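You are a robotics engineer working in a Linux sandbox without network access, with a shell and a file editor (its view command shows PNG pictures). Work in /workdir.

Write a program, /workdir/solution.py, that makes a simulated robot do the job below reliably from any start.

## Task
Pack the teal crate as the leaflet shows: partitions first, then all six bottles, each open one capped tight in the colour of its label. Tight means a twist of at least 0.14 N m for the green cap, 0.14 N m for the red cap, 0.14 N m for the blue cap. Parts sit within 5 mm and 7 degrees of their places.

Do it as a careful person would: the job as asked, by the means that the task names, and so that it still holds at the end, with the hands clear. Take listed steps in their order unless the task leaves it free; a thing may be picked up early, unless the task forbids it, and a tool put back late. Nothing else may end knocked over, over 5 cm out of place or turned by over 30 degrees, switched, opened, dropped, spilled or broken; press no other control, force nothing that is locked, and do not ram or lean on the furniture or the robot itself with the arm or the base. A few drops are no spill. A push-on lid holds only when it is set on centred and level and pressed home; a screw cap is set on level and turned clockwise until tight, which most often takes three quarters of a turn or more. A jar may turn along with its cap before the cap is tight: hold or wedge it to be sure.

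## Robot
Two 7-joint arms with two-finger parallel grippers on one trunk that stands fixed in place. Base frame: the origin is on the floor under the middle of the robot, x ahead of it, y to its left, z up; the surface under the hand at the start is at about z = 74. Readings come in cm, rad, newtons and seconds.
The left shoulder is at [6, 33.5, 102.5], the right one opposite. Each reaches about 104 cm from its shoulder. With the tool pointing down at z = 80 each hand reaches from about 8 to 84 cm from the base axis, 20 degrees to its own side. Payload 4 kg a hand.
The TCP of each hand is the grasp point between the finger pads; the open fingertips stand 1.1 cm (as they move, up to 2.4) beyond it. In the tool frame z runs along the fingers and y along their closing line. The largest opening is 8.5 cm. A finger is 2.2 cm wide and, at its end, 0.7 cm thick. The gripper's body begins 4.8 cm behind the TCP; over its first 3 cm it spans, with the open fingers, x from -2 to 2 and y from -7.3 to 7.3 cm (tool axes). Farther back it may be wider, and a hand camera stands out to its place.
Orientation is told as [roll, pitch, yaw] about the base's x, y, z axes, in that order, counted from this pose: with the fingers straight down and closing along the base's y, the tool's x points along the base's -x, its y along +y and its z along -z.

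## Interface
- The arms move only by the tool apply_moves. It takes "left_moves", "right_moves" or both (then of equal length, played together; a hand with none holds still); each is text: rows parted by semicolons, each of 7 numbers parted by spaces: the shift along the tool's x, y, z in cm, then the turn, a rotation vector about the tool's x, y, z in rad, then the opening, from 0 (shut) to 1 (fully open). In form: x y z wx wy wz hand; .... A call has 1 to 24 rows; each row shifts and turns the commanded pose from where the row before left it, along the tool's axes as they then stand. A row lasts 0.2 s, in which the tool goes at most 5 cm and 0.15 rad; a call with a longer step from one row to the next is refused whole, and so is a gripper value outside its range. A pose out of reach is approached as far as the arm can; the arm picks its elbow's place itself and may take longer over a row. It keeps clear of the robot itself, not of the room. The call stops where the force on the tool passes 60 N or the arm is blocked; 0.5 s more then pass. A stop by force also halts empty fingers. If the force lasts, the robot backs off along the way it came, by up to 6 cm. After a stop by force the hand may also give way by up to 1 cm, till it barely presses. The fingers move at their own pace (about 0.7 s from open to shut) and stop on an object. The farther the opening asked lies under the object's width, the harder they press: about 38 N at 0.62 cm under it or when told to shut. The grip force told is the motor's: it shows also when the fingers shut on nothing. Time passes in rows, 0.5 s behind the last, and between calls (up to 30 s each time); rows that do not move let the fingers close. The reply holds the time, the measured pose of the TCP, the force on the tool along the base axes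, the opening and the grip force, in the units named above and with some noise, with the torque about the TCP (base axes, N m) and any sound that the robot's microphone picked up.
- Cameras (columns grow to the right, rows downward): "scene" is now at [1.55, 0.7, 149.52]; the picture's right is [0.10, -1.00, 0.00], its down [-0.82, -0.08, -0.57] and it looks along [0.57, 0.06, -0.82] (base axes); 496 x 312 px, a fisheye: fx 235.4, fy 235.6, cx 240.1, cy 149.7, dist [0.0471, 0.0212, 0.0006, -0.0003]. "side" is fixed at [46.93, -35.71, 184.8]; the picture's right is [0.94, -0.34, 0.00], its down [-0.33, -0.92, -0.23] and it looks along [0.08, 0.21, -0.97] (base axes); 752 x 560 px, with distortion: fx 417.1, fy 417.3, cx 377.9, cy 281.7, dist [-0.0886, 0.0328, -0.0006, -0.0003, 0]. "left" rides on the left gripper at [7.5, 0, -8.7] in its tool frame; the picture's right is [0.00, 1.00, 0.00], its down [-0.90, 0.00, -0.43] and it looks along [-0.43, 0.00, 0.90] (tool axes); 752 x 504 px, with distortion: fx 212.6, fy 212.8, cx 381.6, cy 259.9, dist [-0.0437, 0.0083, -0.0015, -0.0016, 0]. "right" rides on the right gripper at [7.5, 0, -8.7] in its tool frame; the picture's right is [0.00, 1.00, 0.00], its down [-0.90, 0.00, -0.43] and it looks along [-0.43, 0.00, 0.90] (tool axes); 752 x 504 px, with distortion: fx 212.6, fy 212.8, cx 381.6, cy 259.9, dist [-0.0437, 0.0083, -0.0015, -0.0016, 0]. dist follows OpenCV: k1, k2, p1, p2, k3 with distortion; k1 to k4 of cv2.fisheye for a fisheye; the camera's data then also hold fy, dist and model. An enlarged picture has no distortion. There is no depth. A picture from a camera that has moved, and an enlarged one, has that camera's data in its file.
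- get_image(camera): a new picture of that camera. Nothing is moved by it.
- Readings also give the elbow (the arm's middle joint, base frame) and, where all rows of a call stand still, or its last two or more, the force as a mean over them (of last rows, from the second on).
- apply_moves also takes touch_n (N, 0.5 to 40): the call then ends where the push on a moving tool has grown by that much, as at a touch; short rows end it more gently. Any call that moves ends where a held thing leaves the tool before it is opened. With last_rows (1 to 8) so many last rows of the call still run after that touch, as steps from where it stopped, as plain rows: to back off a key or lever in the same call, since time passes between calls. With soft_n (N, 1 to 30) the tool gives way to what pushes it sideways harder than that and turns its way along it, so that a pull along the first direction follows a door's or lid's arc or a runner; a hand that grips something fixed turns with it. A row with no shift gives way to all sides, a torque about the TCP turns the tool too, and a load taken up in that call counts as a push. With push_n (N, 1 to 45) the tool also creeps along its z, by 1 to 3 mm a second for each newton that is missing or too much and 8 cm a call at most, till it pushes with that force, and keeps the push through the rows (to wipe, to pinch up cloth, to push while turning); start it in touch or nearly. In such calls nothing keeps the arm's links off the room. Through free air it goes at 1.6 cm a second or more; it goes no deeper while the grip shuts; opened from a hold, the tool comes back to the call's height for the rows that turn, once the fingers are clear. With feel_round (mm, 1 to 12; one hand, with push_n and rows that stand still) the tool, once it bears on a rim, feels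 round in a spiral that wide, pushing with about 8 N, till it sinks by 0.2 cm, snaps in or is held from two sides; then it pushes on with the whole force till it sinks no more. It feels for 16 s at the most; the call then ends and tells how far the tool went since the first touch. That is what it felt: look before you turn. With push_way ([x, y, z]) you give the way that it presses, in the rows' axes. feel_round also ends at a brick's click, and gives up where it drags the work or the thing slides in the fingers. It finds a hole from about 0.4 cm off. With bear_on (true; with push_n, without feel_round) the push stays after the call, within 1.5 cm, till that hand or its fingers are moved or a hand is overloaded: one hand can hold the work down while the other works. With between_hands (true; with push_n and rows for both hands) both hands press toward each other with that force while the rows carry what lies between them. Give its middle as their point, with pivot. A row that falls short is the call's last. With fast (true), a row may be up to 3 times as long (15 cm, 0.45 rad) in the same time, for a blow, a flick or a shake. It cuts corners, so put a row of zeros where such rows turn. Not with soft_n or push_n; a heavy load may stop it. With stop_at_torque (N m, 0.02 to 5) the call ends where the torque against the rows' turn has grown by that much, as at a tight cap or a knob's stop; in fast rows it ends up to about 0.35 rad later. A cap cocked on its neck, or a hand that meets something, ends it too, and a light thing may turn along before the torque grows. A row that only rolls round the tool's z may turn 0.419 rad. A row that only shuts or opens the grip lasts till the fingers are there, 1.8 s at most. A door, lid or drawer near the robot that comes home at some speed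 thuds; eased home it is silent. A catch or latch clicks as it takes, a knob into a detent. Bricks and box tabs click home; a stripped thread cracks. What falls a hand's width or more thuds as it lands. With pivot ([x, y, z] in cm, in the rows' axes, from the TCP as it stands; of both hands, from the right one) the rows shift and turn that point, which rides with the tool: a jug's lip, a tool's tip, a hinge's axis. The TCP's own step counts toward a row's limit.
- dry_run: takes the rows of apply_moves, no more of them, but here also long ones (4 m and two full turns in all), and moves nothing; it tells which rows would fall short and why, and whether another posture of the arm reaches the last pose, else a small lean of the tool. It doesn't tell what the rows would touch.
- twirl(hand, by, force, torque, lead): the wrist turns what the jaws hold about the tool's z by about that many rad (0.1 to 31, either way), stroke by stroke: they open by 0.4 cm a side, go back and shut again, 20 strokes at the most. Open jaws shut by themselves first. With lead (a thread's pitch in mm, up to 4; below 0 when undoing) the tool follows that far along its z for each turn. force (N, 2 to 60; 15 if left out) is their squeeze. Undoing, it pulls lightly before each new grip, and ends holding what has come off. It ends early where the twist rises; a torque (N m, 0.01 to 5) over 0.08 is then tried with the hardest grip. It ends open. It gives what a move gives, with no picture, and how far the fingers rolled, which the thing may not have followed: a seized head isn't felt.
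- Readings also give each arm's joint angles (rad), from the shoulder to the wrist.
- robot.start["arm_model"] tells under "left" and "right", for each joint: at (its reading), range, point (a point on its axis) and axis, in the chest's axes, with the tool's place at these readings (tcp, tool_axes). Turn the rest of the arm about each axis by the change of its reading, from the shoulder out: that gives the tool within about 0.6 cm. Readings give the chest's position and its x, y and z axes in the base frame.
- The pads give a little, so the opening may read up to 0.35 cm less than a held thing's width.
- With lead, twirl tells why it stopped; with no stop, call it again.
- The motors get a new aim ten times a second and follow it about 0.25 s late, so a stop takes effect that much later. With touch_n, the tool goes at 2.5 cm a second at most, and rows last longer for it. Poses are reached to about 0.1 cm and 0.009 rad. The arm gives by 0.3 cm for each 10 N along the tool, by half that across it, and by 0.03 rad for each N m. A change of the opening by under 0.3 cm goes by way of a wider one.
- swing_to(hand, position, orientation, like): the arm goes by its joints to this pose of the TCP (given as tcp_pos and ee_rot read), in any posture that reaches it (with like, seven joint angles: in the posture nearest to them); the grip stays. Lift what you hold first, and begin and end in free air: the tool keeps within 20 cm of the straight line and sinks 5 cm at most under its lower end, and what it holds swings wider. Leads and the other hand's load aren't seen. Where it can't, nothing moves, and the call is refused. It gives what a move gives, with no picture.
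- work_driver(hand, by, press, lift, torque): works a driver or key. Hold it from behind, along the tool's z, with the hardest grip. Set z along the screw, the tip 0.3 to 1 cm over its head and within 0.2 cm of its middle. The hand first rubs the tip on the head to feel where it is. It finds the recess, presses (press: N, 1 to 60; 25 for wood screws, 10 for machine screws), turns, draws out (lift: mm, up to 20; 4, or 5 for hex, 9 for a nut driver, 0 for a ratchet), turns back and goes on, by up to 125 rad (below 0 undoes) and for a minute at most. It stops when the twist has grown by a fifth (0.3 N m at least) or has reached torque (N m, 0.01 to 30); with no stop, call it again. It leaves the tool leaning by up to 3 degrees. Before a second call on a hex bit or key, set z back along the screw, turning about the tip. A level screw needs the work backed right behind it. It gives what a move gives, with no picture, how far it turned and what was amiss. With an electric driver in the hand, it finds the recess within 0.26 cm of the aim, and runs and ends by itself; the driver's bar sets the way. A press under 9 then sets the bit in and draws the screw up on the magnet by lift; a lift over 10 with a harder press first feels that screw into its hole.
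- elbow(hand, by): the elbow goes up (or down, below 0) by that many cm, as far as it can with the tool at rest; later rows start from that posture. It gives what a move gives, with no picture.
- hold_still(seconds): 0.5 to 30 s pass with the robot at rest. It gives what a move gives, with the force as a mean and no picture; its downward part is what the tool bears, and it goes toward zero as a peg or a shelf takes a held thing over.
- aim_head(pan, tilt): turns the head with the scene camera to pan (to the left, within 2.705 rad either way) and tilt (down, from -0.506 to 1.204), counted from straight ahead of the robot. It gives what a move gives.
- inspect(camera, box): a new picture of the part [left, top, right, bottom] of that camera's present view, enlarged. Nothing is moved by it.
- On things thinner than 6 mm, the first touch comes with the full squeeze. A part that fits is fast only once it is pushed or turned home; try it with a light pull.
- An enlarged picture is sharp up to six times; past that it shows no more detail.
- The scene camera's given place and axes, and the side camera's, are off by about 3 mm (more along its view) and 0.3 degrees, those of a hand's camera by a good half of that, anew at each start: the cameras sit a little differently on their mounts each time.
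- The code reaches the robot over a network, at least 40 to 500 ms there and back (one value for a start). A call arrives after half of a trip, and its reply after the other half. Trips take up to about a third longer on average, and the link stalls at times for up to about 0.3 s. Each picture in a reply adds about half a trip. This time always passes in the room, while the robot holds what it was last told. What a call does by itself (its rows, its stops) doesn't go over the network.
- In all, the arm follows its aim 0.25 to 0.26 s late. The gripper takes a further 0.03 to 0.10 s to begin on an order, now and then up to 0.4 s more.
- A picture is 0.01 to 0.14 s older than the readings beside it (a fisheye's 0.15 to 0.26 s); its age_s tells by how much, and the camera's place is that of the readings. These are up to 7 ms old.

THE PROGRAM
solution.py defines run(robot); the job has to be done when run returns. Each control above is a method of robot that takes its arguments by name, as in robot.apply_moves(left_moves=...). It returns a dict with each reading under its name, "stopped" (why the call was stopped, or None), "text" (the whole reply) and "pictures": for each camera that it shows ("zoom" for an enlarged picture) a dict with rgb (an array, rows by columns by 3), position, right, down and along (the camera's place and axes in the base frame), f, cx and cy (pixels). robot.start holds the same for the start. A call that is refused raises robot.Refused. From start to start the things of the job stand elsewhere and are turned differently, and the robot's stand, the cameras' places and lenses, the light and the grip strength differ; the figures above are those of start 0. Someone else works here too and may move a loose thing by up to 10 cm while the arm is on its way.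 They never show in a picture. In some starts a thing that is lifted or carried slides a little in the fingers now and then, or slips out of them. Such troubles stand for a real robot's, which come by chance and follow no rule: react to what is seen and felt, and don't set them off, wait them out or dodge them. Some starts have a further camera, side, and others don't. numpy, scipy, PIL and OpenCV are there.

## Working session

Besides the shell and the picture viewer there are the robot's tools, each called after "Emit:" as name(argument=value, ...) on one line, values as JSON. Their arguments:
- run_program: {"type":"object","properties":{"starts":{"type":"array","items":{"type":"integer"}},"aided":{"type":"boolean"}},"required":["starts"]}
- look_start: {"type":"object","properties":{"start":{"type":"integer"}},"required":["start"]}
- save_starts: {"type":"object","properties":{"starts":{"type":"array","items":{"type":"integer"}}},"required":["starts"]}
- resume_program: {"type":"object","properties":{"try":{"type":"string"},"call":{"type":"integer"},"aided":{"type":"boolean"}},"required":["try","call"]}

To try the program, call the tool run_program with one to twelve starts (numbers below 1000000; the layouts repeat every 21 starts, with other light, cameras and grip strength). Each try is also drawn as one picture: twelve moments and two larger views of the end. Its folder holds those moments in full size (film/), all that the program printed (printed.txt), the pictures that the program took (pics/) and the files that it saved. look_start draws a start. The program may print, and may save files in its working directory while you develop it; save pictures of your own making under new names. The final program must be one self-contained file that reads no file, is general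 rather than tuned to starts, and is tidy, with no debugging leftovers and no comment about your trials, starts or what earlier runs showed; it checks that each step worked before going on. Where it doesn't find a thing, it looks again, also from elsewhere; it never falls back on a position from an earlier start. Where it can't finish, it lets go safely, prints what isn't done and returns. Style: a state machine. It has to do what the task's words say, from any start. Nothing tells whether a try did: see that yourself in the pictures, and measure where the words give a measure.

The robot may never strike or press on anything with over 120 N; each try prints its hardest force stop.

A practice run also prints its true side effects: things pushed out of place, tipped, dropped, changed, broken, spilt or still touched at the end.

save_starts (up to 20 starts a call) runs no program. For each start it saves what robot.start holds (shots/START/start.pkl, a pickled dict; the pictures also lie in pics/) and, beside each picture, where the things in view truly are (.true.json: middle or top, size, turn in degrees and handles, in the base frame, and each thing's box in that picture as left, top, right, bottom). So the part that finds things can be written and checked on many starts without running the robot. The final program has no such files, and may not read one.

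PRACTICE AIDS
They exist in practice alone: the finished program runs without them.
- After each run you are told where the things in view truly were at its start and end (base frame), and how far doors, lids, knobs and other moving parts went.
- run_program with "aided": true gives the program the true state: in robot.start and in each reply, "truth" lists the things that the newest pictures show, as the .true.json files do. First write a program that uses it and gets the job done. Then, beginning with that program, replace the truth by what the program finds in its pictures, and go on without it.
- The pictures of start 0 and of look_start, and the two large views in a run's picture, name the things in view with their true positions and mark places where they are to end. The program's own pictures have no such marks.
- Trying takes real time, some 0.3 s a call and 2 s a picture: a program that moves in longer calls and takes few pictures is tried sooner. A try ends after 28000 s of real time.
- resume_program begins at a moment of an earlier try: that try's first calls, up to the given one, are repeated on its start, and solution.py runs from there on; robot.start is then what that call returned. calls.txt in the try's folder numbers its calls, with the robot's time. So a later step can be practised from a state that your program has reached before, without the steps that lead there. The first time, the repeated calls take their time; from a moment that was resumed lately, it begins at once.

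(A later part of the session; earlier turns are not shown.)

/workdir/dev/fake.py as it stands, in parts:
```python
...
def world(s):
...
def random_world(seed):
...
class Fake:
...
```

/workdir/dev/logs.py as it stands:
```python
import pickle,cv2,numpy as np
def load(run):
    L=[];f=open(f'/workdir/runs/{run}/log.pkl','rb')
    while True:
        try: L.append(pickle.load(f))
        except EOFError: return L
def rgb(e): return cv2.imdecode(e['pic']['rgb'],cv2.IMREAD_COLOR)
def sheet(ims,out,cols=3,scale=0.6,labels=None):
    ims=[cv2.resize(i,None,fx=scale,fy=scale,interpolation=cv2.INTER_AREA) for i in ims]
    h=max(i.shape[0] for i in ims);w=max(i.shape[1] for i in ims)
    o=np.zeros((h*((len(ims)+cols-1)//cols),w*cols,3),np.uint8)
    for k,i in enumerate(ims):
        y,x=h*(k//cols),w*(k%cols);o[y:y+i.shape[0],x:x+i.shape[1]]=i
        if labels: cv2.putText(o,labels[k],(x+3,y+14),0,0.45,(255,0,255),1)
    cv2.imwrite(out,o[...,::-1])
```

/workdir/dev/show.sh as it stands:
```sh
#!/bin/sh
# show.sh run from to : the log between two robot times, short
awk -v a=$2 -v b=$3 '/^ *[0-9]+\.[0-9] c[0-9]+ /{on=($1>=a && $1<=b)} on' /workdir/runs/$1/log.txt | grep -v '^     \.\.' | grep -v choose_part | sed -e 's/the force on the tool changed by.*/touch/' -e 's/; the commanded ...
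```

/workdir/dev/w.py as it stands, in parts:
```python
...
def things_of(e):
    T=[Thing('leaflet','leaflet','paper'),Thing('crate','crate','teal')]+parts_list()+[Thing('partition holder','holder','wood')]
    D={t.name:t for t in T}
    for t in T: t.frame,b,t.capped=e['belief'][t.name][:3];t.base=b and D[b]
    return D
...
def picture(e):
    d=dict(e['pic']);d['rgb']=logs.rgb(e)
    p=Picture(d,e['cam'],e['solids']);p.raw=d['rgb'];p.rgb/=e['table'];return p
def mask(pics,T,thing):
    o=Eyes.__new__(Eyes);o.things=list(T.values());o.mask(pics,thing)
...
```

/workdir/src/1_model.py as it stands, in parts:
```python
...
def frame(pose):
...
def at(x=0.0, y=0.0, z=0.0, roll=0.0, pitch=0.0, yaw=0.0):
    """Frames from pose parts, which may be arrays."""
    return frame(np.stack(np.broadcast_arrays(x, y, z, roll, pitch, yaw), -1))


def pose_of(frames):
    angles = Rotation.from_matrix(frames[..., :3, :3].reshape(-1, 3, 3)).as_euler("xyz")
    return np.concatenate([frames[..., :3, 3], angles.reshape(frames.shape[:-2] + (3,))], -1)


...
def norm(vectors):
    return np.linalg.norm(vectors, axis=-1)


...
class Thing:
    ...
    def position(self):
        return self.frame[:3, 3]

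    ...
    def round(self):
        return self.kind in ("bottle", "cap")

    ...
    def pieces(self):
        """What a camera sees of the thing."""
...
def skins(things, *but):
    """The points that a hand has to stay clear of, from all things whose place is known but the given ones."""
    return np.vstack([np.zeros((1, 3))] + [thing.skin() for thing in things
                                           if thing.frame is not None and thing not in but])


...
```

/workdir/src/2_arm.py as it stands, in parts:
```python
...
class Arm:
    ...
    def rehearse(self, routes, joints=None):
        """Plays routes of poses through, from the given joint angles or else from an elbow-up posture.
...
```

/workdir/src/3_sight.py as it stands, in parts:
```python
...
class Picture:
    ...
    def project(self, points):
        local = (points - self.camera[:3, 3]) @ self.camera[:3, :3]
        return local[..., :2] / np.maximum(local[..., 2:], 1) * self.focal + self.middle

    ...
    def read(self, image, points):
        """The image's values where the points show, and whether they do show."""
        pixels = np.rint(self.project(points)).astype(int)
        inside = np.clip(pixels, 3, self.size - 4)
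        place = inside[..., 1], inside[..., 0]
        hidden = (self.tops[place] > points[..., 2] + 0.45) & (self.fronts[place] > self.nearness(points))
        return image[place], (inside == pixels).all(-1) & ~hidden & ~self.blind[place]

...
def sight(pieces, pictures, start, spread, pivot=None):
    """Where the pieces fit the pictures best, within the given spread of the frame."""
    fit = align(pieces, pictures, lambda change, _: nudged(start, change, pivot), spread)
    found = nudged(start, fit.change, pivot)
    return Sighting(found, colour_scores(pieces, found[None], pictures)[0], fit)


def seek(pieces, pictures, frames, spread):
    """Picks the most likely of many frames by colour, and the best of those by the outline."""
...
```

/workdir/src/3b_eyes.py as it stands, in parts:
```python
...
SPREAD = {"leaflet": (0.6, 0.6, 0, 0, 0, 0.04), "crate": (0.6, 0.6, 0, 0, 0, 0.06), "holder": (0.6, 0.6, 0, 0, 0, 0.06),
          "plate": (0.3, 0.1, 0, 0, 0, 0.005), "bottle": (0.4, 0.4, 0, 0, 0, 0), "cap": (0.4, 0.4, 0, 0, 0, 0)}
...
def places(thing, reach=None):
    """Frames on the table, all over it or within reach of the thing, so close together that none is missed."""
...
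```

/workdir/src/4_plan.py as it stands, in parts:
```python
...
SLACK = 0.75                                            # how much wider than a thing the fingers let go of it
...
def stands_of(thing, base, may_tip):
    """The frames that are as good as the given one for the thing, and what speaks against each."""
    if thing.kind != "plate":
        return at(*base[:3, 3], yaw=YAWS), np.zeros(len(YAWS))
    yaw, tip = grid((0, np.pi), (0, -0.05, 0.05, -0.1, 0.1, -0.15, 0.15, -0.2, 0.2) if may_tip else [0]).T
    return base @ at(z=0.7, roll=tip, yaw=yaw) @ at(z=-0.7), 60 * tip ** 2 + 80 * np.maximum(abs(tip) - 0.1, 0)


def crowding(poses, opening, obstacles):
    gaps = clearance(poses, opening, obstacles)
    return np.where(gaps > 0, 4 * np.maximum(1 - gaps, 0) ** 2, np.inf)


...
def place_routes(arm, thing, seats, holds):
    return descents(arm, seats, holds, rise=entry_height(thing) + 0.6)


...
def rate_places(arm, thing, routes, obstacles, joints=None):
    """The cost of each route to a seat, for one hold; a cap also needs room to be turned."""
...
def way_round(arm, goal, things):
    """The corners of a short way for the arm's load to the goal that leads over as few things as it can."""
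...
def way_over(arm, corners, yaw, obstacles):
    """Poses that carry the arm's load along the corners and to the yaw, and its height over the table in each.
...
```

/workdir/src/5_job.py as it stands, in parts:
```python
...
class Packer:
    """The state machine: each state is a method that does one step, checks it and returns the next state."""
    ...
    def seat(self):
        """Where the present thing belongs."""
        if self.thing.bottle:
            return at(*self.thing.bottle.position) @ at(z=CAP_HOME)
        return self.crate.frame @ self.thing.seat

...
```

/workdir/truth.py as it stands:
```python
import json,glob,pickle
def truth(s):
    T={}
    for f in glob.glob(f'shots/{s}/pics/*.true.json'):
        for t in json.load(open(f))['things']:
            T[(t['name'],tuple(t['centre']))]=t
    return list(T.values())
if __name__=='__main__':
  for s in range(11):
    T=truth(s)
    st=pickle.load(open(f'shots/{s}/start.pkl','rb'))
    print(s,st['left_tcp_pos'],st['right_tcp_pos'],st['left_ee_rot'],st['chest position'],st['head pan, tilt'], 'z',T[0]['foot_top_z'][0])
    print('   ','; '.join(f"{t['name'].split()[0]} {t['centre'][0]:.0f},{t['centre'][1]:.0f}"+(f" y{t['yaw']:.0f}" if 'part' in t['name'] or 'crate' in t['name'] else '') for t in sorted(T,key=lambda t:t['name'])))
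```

View /workdir/tmp/a.png

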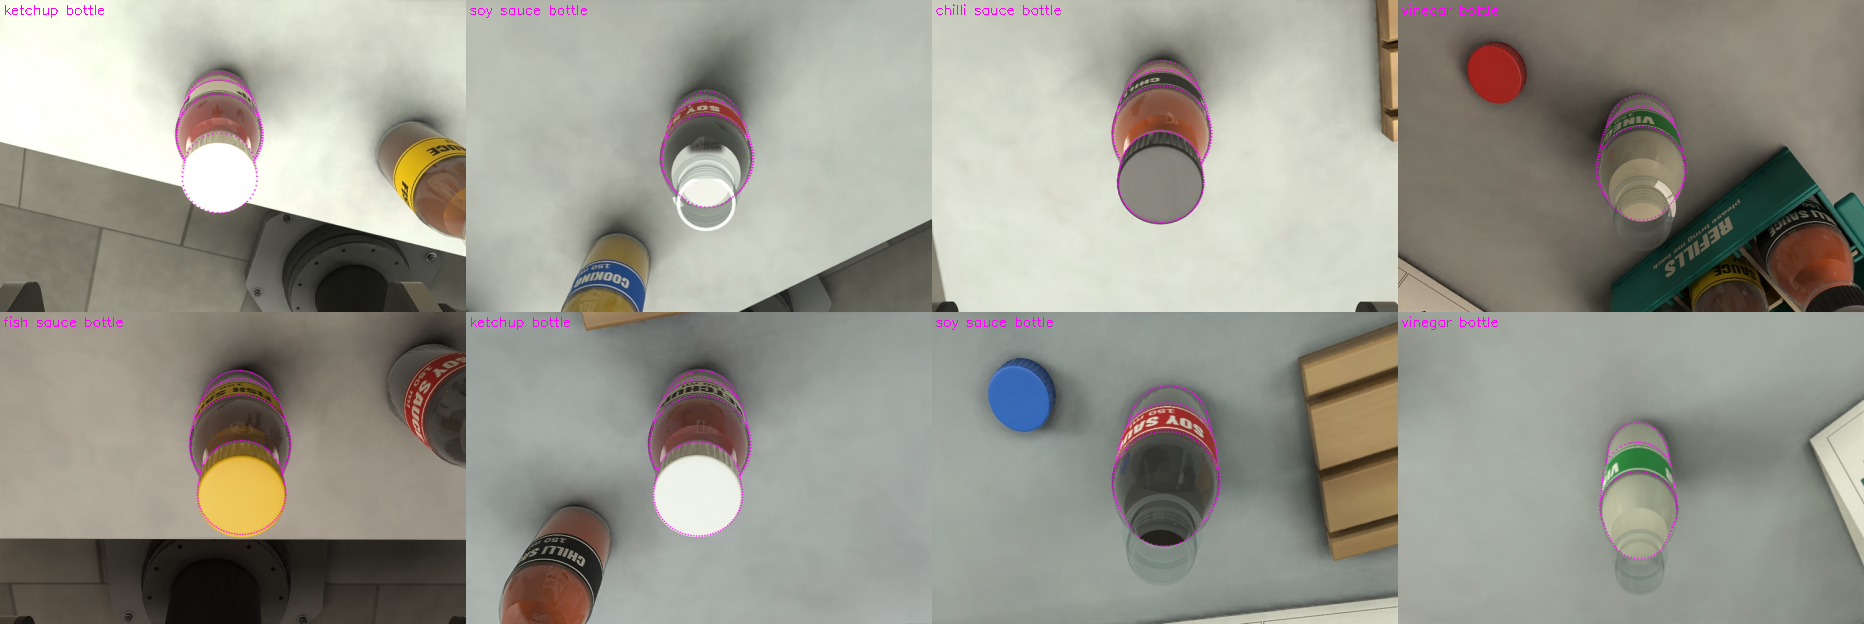

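```bash
cd /workdir && grep -hE "see#.*bottle" runs/018_*/log.txt | awk '{for(i=1;i<=NF;i++) if($i ~ /=/){split($i,a,/[=*]/); print $2,$3,a[1],a[2],a[3]}}' | sort -k3,3n -k4,4n | awk '{k=$1; if(n[k]++<3) print}' 
cat > dev/s2.py <<'EOF'
exec(open('/workdir/dev/w.py').read())
for run in ('018_start0','018_start1','018_start3','018_start4'):
    L=logs.load(run);out=[];emp=[];pres=[]
    for e in L:
        T=things_of(e);t=T[e['name']]
        if e['tag']=='grasp' and t.kind=='bottle':
            p=picture(e);mask([p],T,t)
            for d in ((7,0),(-7,0),(0,7),(0,-7)):
                u=copy.copy(t);u.frame=at(*d)@t.frame;s=seek(u.pieces(),[p],places(u,1.3),SPREAD['bottle'])
                if norm(s.frame[:3,3]-t.position)>1: out.append((round(s.score,3),round(s.colour,2),round(s.fit.quality,2)))
        if e['tag']=='release' and t.kind=='bottle':
            p=picture(e);mask([p],T,t);s=sight(t.pieces(),[p],t.frame,np.divide(SPREAD['bottle'],2));pres.append((round(s.score,3),round(s.colour,2),round(s.fit.quality,2)))
        if e['tag']=='release' and t.kind=='plate' and 'second' in t.name:
            p=picture(e)
            for b in T.values():
                if b.kind=='bottle':
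                    mask([p],T,b);s=sight(b.pieces(),[p],T['crate'].frame@b.seat,np.divide(SPREAD['bottle'],2));emp.append((round(s.score,3),round(s.colour,2),round(s.fit.quality,2)))
    f=lambda x:np.array(x).tolist()
    print(run,'absent',f(sorted(out)[-4:]),'\n  empty cell',f(sorted(emp)[-3:]),'\n  in cell',f(pres))
EOF
python dev/s2.py
```

```text
vinegar bottle: 0.04 0.27 0.15
soy sauce 0.05 0.23 0.21
soy sauce 0.05 0.24 0.21
soy sauce 0.05 0.24 0.22
ketchup bottle: 0.06 0.31 0.20
fish sauce 0.08 0.26 0.32
vinegar bottle: 0.08 0.29 0.28
vinegar bottle: 0.08 0.29 0.28
ketchup bottle: 0.08 0.33 0.22
ketchup bottle: 0.08 0.34 0.22
chilli sauce 0.09 0.26 0.36
fish sauce 0.09 0.37 0.25
fish sauce 0.10 0.25 0.38
chilli sauce 0.10 0.32 0.33
chilli sauce 0.10 0.34 0.31
cooking oil 0.20 0.51 0.38
cooking oil 0.21 0.47 0.43
cooking oil 0.22 0.55 0.40
018_start0 absent [[0.009, 0.3, 0.03], [0.011, 0.24, 0.04], [0.013, 0.28, 0.05], [0.015, 0.22, 0.07]] 
  empty cell [[0.007, 0.12, 0.06], [0.007, 0.18, 0.04], [0.008, 0.13, 0.06]] 
  in cell [[0.149, 0.5, 0.3], [0.092, 0.37, 0.25], [0.105, 0.32, 0.33], [0.103, 0.43, 0.24]]
018_start1 absent [[0.027, 0.23, 0.12], [0.027, 0.27, 0.1], [0.042, 0.25, 0.17], [0.059, 0.25, 0.24]] 
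  empty cell [[0.008, 0.14, 0.06], [0.01, 0.14, 0.07], [0.01, 0.17, 0.06]] 
  in cell [[0.123, 0.39, 0.32], [0.221, 0.49, 0.45], [0.093, 0.26, 0.36], [0.138, 0.44, 0.31]]
018_start3 absent [[0.008, 0.31, 0.03], [0.015, 0.22, 0.07], [0.024, 0.22, 0.11], [0.042, 0.38, 0.11]] 
  empty cell [[0.009, 0.15, 0.06], [0.012, 0.14, 0.08], [0.019, 0.21, 0.09]] 
  in cell [[0.139, 0.51, 0.27], [0.105, 0.34, 0.31], [0.196, 0.46, 0.43]]
018_start4 absent [[0.003, 0.2, 0.02], [0.007, 0.23, 0.03], [0.012, 0.26, 0.05], [0.044, 0.35, 0.13]] 
  empty cell [[0.007, 0.16, 0.04], [0.007, 0.19, 0.04], [0.01, 0.14, 0.07]] 
  in cell []
```

```bash
cd /workdir && dev/show.sh 018_start1 520 700 | grep -Ev "see#[0-9]+ .*(cap|leaflet|holder|crate|ketchup bottle|chilli sauce bottle|fish sauce bottle|oil bottle|soy sauce bottle): ok" | grep -v "move done" | head -60
```

```text
 533.1 c284 release [chilli sauce bottle] real 787
 537.8 c288 approach [vinegar bottle] real 792
 see#115 vinegar bottle: ok 0.11=0.33*0.34 n202 [56.8 -8.77 0. ] err [ 0. -0.07 0. ]
 542.5 c292 grasp [vinegar bottle] real 803
 see#116 vinegar bottle: ok 0.16=0.45*0.35 n194 [56.8 -8.75 0. ] err [ 0. -0.05 0. ]
 554.8 c299 lift [vinegar bottle] real 813
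 inhand#117 vs plan [-0.11 -0. 0.31] 0.5 w 2.47 plan: err [-0.01 -0.1 0. ] seen: err [-0.05 -0.14 -0.3 ]
 558.5 c302 carry [vinegar bottle] real 819
 inhand#118 vs plan [0.09 0.02 0.32] -0.9 w 2.47 plan: err [-0.05 -0.09 0.07] seen: err [-0.08 -0.08 -0.25]
 TROUBLE the hand cannot bring it to its place
 558.5 c305 recover [vinegar bottle] real 828
 stop: 308 stopped in row 19 (left hand): touch
 move stopped off [-0.01 -0.02 0.52 0. 0. 0. ] F [ 0.9 -0.1 0.6] T [ 0.02 -0.01 0.01] w 2.47
 see#124 vinegar bottle: ok 0.28=0.59*0.47 n455 [56.96 -8.67 0. ] err [0.06 0.03 0. ]
 see#124 partition holder: NO 0.16=0.44*0.38 n34 [65.36 26.56 -1.31] err [ 0.06 -1.64 0. ] yaw 2.9
 574.5 c316 approach [vinegar bottle] real 858
 see#127 vinegar bottle: ok 0.11=0.33*0.32 n202 [56.83 -8.73 0. ] err [-0.07 -0.03 0. ]
 587.4 c320 grasp [vinegar bottle] real 874
 see#128 vinegar bottle: ok 0.15=0.45*0.34 n192 [56.83 -8.76 0. ] err [-0.07 -0.06 0. ]
 602.4 c329 lift [vinegar bottle] real 888
 inhand#129 vs plan [-0.12 -0.02 0.26] 0.4 w 2.5 plan: err [-0.09 -0.06 -0.01] seen: err [-0.12 -0.13 -0.27]
 606.1 c332 carry [vinegar bottle] real 894
 TROUBLE it slipped out of the fingers
 606.1 c332 recover [vinegar bottle] real 894
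 see#133 vinegar bottle: ok 0.28=0.59*0.47 n457 [56.9 -8.64 0. ] err [0.1 0.06 0. ]
 see#133 partition holder: NO 0.13=0.43*0.29 n21 [66.01 26.68 -1.1 ] err [ 0.71 -1.52 0. ] yaw 14.7
 611.9 c340 approach [vinegar bottle] real 920
 see#136 vinegar bottle: ok 0.11=0.33*0.33 n202 [56.72 -8.66 0. ] err [-0.08 0.04 0. ]
 624.2 c344 grasp [vinegar bottle] real 937
 see#137 vinegar bottle: ok 0.15=0.42*0.35 n194 [56.74 -8.68 0. ] err [-0.06 0.02 0. ]
 638.6 c353 lift [vinegar bottle] real 950
 inhand#138 vs plan [-0.22 -0.02 0.27] 0.4 w 2.5 plan: err [-0.06 0.05 -0.02] seen: err [-0.16 -0.09 -0.29]
 642.4 c356 carry [vinegar bottle] real 955
 inhand#139 vs plan [-0.04 -0.01 0.28] -0.8 w 2.5 plan: err [0.05 0.06 0.08] seen: err [-0.04 -0.05 -0.2 ]
 TROUBLE the hand cannot bring it to its place
 642.4 c359 recover [vinegar bottle] real 965
 stop: 362 stopped in row 19 (left hand): touch
 move stopped off [ 0.03 -0.08 0.49 -0. 0. 0. ] F [-0.7 0.7 -0.5] T [0.02 0.02 0.04] w 2.5
 see#145 vinegar bottle: ok 0.27=0.57*0.48 n455 [56.9 -8.74 0. ] err [0.1 0.06 0. ]
 see#145 partition holder: NO 0.16=0.45*0.36 n38 [65.5 26.62 -1.34] err [ 0.2 -1.58 0. ] yaw 1.5
 658.8 c370 approach [vinegar bottle] real 1003
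 see#148 vinegar bottle: ok 0.11=0.33*0.33 n202 [56.73 -8.8 0. ] err [-0.07 -0. 0. ]
 673.1 c374 grasp [vinegar bottle] real 1020
 see#149 vinegar bottle: ok 0.16=0.44*0.36 n196 [56.74 -8.84 0. ] err [-0.06 -0.04 0. ]
 687.8 c383 lift [vinegar bottle] real 1032
 inhand#150 vs plan [-0.04 -0.02 0.29] 0.2 w 2.47 plan: err [-0.12 -0.08 0.02] seen: err [-0.11 -0.1 -0.27]
 691.6 c386 carry [vinegar bottle] real 1038
 inhand#151 vs plan [ 0.16 -0. 0.32] -1.2 w 2.47 plan: err [-0.13 -0.06 0. ] seen: err [-0.11 -0.05 -0.32]
 TROUBLE the hand cannot bring it to its place
 691.6 c389 recover [vinegar bottle] real 1047
 stop: 392 stopped in row 19 (left hand): touch
 move stopped off [ 0.09 -0.06 0.51 -0. -0.01 0. ] F [0.3 0.7 0.6] T [-0.04 -0.02 -0.01] w 2.47
 see#157 vinegar bottle: ok 0.30=0.63*0.47 n457 [56.98 -8.76 0. ] err [0.08 0.04 0. ]
 see#157 partition holder: NO 0.13=0.43*0.30 n20 [66. 26.67 -1.1 ] err [ 0.7 -1.53 0. ] yaw 14.8
```

```bash
cd /workdir && cat > dev/d1.py <<'EOF'
import sys
sys.argv=sys.argv[:1]+sys.argv[1:]
src=open('/workdir/dev/fake.py').read().split("if __name__")[0]
exec(src)
_pd=plan_delivery
def plan_delivery(arm,seat,things):
    try: return _pd(arm,seat,things)
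    except Trouble:
        load=arm.load;print('FAIL',load.name,arm.name,'at',arm.aim,'q',arm.joints,'seat',seat[:3,3],'lean',pose_of(arm.hold))
        routes = place_routes(arm, load, stands_of(load, seat, may_tip=False)[0], arm.hold)
        print(' yaw',routes[:,2,5]);print(' strain upright',arm.rehearse(routes)[1]);print(' strain from here',arm.rehearse(routes,arm.joints)[1])
        print(' crowd',crowding(routes[:,2],load.width+SLACK,skins(things,load,load.bottle)))
        cost = rate_places(arm, load, routes, skins(things, load, load.bottle), arm.joints)+0.08 * abs(routes[:, 2, 5] - arm.aim[5])
        others = [thing for thing in things if thing.frame is not None and thing is not arm.load]
        for best in np.argsort(cost)[:2]:
            route=routes[best];corners = way_round(arm, (frame(route[-1]) @ np.linalg.inv(arm.hold))[:2, 3], others)
            poses, heights = way_over(arm, corners, route[-1, 5], skins(others));R=np.vstack([poses[::3], poses[-1:], route[1:]])
            q=arm.rehearse(R[None],arm.joints)[0][0]
            print(np.column_stack([R,q,norm(frame(R)[:,:3,3]+arm.WRIST*frame(R)[:,:3,2]-arm.shoulder)]))
        print(arm.limits.T)
        raise SystemExit
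s=int(sys.argv[1]);W=world(s) if s<100 else random_world(s);R=Fake(s%11 if s>=100 else s,W);Packer(R).run()
EOF
for s in 1 4 10; do OMP_NUM_THREADS=1 python dev/d1.py $s > tmp/d$s.txt & done; wait; cat tmp/d1.txt tmp/d4.txt tmp/d10.txt
```

```text
FAIL vinegar bottle left at [56.8  -8.7  91.51  0.    0.    3.93] q [ 0.73  0.96  0.13  0.74 -0.11  1.45 -1.42] seat [60.67  7.03 74.5 ] lean [ 0.    0.   14.51  0.    0.    0.  ]
 yaw [ 0.    0.26  0.52  0.79  1.05  1.31  1.57  1.83  2.09  2.36  2.62  2.88  3.14  3.4   3.67  3.93  4.19  4.45  4.71  4.97  5.24  5.5   5.76 -0.26]
 strain upright [0.   0.   0.   0.   0.   0.   0.   0.   0.   0.   0.   0.   0.   0.   0.   0.   0.   0.   0.   0.   0.   0.04 1.08 0.21]
 strain from here [0.   0.   0.   0.   0.   0.   0.   0.   0.   0.   0.   0.   0.   0.   0.   0.   0.   0.   0.   0.   0.   0.06 1.19 0.23]
 crowd [0.13 0.05 0.34 0.   0.   0.   0.   0.   0.   0.   0.   0.2  0.13 0.05 0.34 0.   0.   0.   0.   0.   0.   0.   0.   0.2 ]
[[56.8  -8.7  91.51  0.    0.    3.93  0.73  0.96  0.13  0.74 -0.11  1.45 -1.42 69.07]
 [61.72 -7.08 91.51  0.    0.    3.93  0.65  1.08  0.13  0.48 -0.12  1.58 -1.37 71.84]
 [65.86 -4.29 96.31  0.    0.    3.93  0.5   1.59  0.15 -0.45 -0.19  2.39 -1.41 75.07]
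 [68.43  0.86 96.31  0.    0.    3.93  0.44  1.38  0.18 -0.36 -0.2   2.12 -1.29 74.75]
 [71.    6.   91.51  0.    0.    3.93  0.38  1.37  0.18 -0.19 -0.19  1.96 -1.2  73.42]
 [68.75 10.5  91.51  0.    0.    3.93  0.29  1.55  0.18 -0.66 -0.23  2.23 -1.22 69.82]
 [65.   10.5  96.31  0.    0.    3.93  0.3   1.53  0.17 -0.79 -0.24  2.4  -1.26 68.07]
 [61.34  8.01 97.81  0.    0.    3.93  0.36  1.54  0.15 -0.91 -0.25  2.5  -1.34 66.42]
 [60.67  7.03 97.81  0.    0.    3.93  0.38  1.54  0.14 -0.92 -0.24  2.5  -1.36 66.26]
 [60.67  7.03 95.91  0.    0.    3.93  0.38  1.59  0.14 -0.96 -0.24  2.5  -1.36 65.52]
 [60.67  7.03 89.01  0.    0.    3.93  0.37  1.74  0.15 -1.09 -0.24  2.48 -1.37 63.28]]
[[56.8  -8.7  91.51  0.    0.    3.93  0.73  0.96  0.13  0.74 -0.11  1.45 -1.42 69.07]
 [61.72 -7.08 91.51  0.    0.    3.96  0.65  1.08  0.14  0.48 -0.12  1.58 -1.41 71.84]
 [65.86 -4.29 96.31  0.    0.    4.    0.49  1.59  0.16 -0.45 -0.2   2.39 -1.49 75.07]
 [68.43  0.86 96.31  0.    0.    4.03  0.44  1.38  0.19 -0.35 -0.21  2.11 -1.4  74.75]
 [71.    6.   91.51  0.    0.    4.07  0.38  1.37  0.19 -0.19 -0.2   1.96 -1.34 73.42]
 [68.75 10.5  91.51  0.    0.    4.11  0.29  1.55  0.19 -0.66 -0.24  2.23 -1.4  69.82]
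 [65.   10.5  96.31  0.    0.    4.14  0.3   1.53  0.16 -0.79 -0.24  2.4  -1.48 68.07]
 [61.34  8.01 97.81  0.    0.    4.18  0.37  1.54  0.14 -0.91 -0.23  2.5  -1.58 66.42]
 [60.67  7.03 97.81  0.    0.    4.19  0.39  1.54  0.13 -0.92 -0.23  2.51 -1.61 66.26]
 [60.67  7.03 95.91  0.    0.    4.19  0.38  1.59  0.13 -0.96 -0.23  2.5  -1.62 65.52]
 [60.67  7.03 89.01  0.    0.    4.19  0.38  1.74  0.14 -1.09 -0.22  2.48 -1.63 63.28]]
[[-3.05 -2.2  -3.05  0.03 -3.05 -2.04 -3.05]
 [ 3.05  2.2   3.05  2.53  3.05  2.04  3.05]]
FAIL chilli sauce bottle left at [70.93 -1.02 91.59 -0.   -0.17  4.97] q [ 0.48  1.15  0.33  0.35 -0.44  1.56 -2.2 ] seat [62.69 -7.9  74.5 ] lean [-0.27  0.   14.59  0.   -0.17  0.  ]
 yaw [ 0.    0.26  0.52  0.79  1.05  1.31  1.57  1.83  2.09  2.36  2.62  2.88  3.14  3.4   3.67  3.93  4.19  4.45  4.71  4.97  5.24  5.5  -0.52 -0.26]
 strain upright [0.   0.   0.3   inf  inf  inf  inf  inf  inf  inf  inf  inf  inf  inf  inf  inf  inf 0.4  0.   0.   0.   0.87 0.81 0.  ]
 strain from here [ inf  inf  inf  inf  inf  inf  inf  inf  inf  inf  inf  inf  inf  inf  inf  inf  inf 0.4  0.04 0.02 0.02 0.86  inf  inf]
 crowd [0.82 1.14 0.23 0.   0.   0.   0.   0.   0.   0.   0.2  1.2  0.82 1.14 1.37 0.1  0.   0.   0.   0.   0.   0.   0.82 1.59]
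[[70.93 -1.02 91.59 -0.   -0.17  4.97  0.48  1.15  0.33  0.35 -0.44  1.56 -2.2  72.61]
 [70.93 -6.81 91.59 -0.   -0.17  4.97  0.47  1.36  0.36 -0.16 -0.49  1.8  -2.39 75.14]
 [67.93 -8.74 96.39 -0.   -0.17  4.97  0.56  1.17  0.39  0.12 -0.48  1.74 -2.37 74.99]
 [63.77 -8.19 97.89 -0.   -0.17  4.97  0.65  1.01  0.39  0.46 -0.46  1.58 -2.32 71.93]
 [62.62 -7.64 97.89 -0.   -0.17  4.97  0.67  0.95  0.4   0.59 -0.45  1.52 -2.29 70.75]
 [62.62 -7.64 95.99 -0.   -0.17  4.97  0.68  0.96  0.39  0.65 -0.45  1.46 -2.27 70.07]
 [62.62 -7.64 89.09 -0.   -0.17  4.97  0.7   0.99  0.38  0.81 -0.46  1.28 -2.22 68.02]]
[[70.93 -1.02 91.59 -0.   -0.17  4.97  0.48  1.15  0.33  0.35 -0.44  1.56 -2.2  72.61]
 [70.91 -6.82 91.59  0.   -0.17  5.05  0.42  1.5   0.38 -0.47 -0.54  1.97 -2.57 74.84]
 [67.89 -8.75 96.39  0.   -0.17  5.13  0.55  1.23  0.41 -0.01 -0.51  1.77 -2.57 74.47]
 [63.71 -8.21 97.89  0.   -0.17  5.21  0.5   1.39  0.38 -0.52 -0.54  2.05 -2.83 71.22]
 [62.55 -7.67 97.89  0.   -0.17  5.24  0.48  1.44  0.37 -0.64 -0.55  2.12 -2.9  69.98]
 [62.55 -7.67 95.99  0.   -0.17  5.24  0.48  1.48  0.37 -0.69 -0.55  2.12 -2.91 69.3 ]
 [62.55 -7.67 89.09  0.   -0.17  5.24  0.45  1.64  0.38 -0.85 -0.55  2.11 -2.95 67.23]]
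[[-3.05 -2.2  -3.05  0.03 -3.05 -2.04 -3.05]
 [ 3.05  2.2   3.05  2.53  3.05  2.04  3.05]]
FAIL fish sauce bottle left at [47.3  24.9  91.46  0.    0.    2.36] q [ 0.05  0.42 -0.2   1.79  0.1   0.94  0.5 ] seat [65.57  4.52 74.5 ] lean [ 0.    0.   14.46  0.    0.    0.  ]
 yaw [ 0.    0.26  0.52  0.79  1.05  1.31  1.57  1.83  2.09  2.36  2.62  2.88  3.14  3.4   3.67  3.93  4.19  4.45  4.71  4.97  5.24  5.5   5.76 -0.26]
 strain upright [0.09 0.08 0.06 0.05 0.05 0.04 0.03 0.03 0.03 0.02 0.02 0.02 0.02 0.02 0.02 0.02 0.03 0.03 0.03 0.04 0.05 0.2  1.59 0.66]
 strain from here [0.1  0.09 0.07 0.06 0.05 0.04 0.03 0.03 0.03 0.02 0.02 0.02 0.02 0.02 0.02 0.02 0.03 0.03 0.04 0.04 0.05 0.17 1.49 0.62]
 crowd [1.07 0.72 1.41 0.06 0.   0.   0.   0.   0.   0.   0.02 0.8  1.07 0.72 1.41 0.06 0.   0.   0.   0.   0.   0.   0.02 0.8 ]
[[47.3  24.9  91.46  0.    0.    2.36  0.05  0.42 -0.2   1.79  0.1   0.94  0.5  46.89]
 [53.02 23.42 91.46  0.    0.    2.36  0.07  0.54 -0.19  1.59  0.11  1.03  0.49 52.29]
 [58.74 21.94 91.46  0.    0.    2.36  0.1   0.66 -0.18  1.36  0.12  1.13  0.49 57.79]
 [64.46 20.46 91.46  0.    0.    2.36  0.13  0.8  -0.17  1.09  0.13  1.26  0.5  63.37]
 [70.19 18.99 91.46  0.    0.    2.36  0.16  0.97 -0.16  0.74  0.13  1.44  0.52 69.  ]
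 [73.57 16.29 91.46  0.    0.    2.36  0.22  1.15 -0.14  0.35  0.13  1.65  0.52 72.76]
 [72.29 11.14 91.46  0.    0.    2.36  0.3   1.16 -0.14  0.32  0.13  1.67  0.44 72.97]
 [71.    6.   96.26  0.    0.    2.36  0.4   1.26 -0.14 -0.05  0.14  1.94  0.4  75.  ]
 [68.    3.   96.26  0.    0.    2.36  0.46  1.31 -0.13 -0.2   0.14  2.02  0.35 73.59]
 [65.57  4.52 97.76  0.    0.    2.36  0.47  1.42 -0.11 -0.53  0.14  2.25  0.39 71.45]
 [65.57  4.52 95.86  0.    0.    2.36  0.47  1.47 -0.11 -0.6   0.14  2.26  0.39 70.77]
 [65.57  4.52 88.96  0.    0.    2.36  0.48  1.64 -0.1  -0.77  0.14  2.27  0.4  68.71]]
[[47.3  24.9  91.46  0.    0.    2.36  0.05  0.42 -0.2   1.79  0.1   0.94  0.5  46.89]
 [53.02 23.42 91.46  0.    0.    2.33  0.07  0.54 -0.2   1.59  0.12  1.03  0.51 52.29]
 [58.74 21.94 91.46  0.    0.    2.3   0.09  0.66 -0.19  1.36  0.13  1.13  0.54 57.79]
 [64.46 20.46 91.46  0.    0.    2.27  0.12  0.8  -0.19  1.09  0.14  1.26  0.58 63.37]
 [70.19 18.99 91.46  0.    0.    2.24  0.15  0.97 -0.18  0.73  0.15  1.44  0.63 69.  ]
 [73.57 16.29 91.46  0.    0.    2.21  0.21  1.15 -0.17  0.35  0.16  1.65  0.66 72.76]
 [72.29 11.14 91.46  0.    0.    2.17  0.29  1.16 -0.17  0.32  0.16  1.67  0.62 72.97]
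 [71.    6.   96.26  0.    0.    2.14  0.4   1.26 -0.17 -0.05  0.18  1.94  0.61 75.  ]
 [68.    3.   96.26  0.    0.    2.11  0.46  1.31 -0.17 -0.2   0.18  2.02  0.6  73.59]
 [65.57  4.52 97.76  0.    0.    2.09  0.48  1.42 -0.14 -0.53  0.18  2.25  0.66 71.45]
 [65.57  4.52 95.86  0.    0.    2.09  0.48  1.47 -0.14 -0.6   0.18  2.26  0.67 70.77]
 [65.57  4.52 88.96  0.    0.    2.09  0.49  1.64 -0.14 -0.77  0.18  2.27  0.68 68.71]]
[[-3.05 -2.2  -3.05  0.03 -3.05 -2.04 -3.05]
 [ 3.05  2.2   3.05  2.53  3.05  2.04  3.05]]
```

```bash
cd /workdir && cat > dev/s3.py <<'EOF'
exec(open('/workdir/dev/w.py').read())
ims=[];lab=[]
for run in ('014_start0','015_start1','015_start2'):
    for e in logs.load(run):
        if e['tag']=='other': ims.append(logs.rgb(e));lab.append(run+e['name'])
for run in ('018_start0','018_start3','018_start4'):
    for e in logs.load(run):
        if e['tag']=='carry' and e['arm']=='scene' and 'second' in e['name']:
            T=things_of(e);p=picture(e);u=p.project(T[e['name']].position[None])[0].astype(int);im=p.raw[max(u[1]-60,0):u[1]+40,max(u[0]-75,0):u[0]+75]
            ims.append(cv2.resize(im,(752,501)));lab.append(run+e['name']);break
logs.sheet(ims,'tmp/a.png',cols=4,scale=0.6,labels=lab)
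EOF
python dev/s3.py
```

```text
(no output)
```

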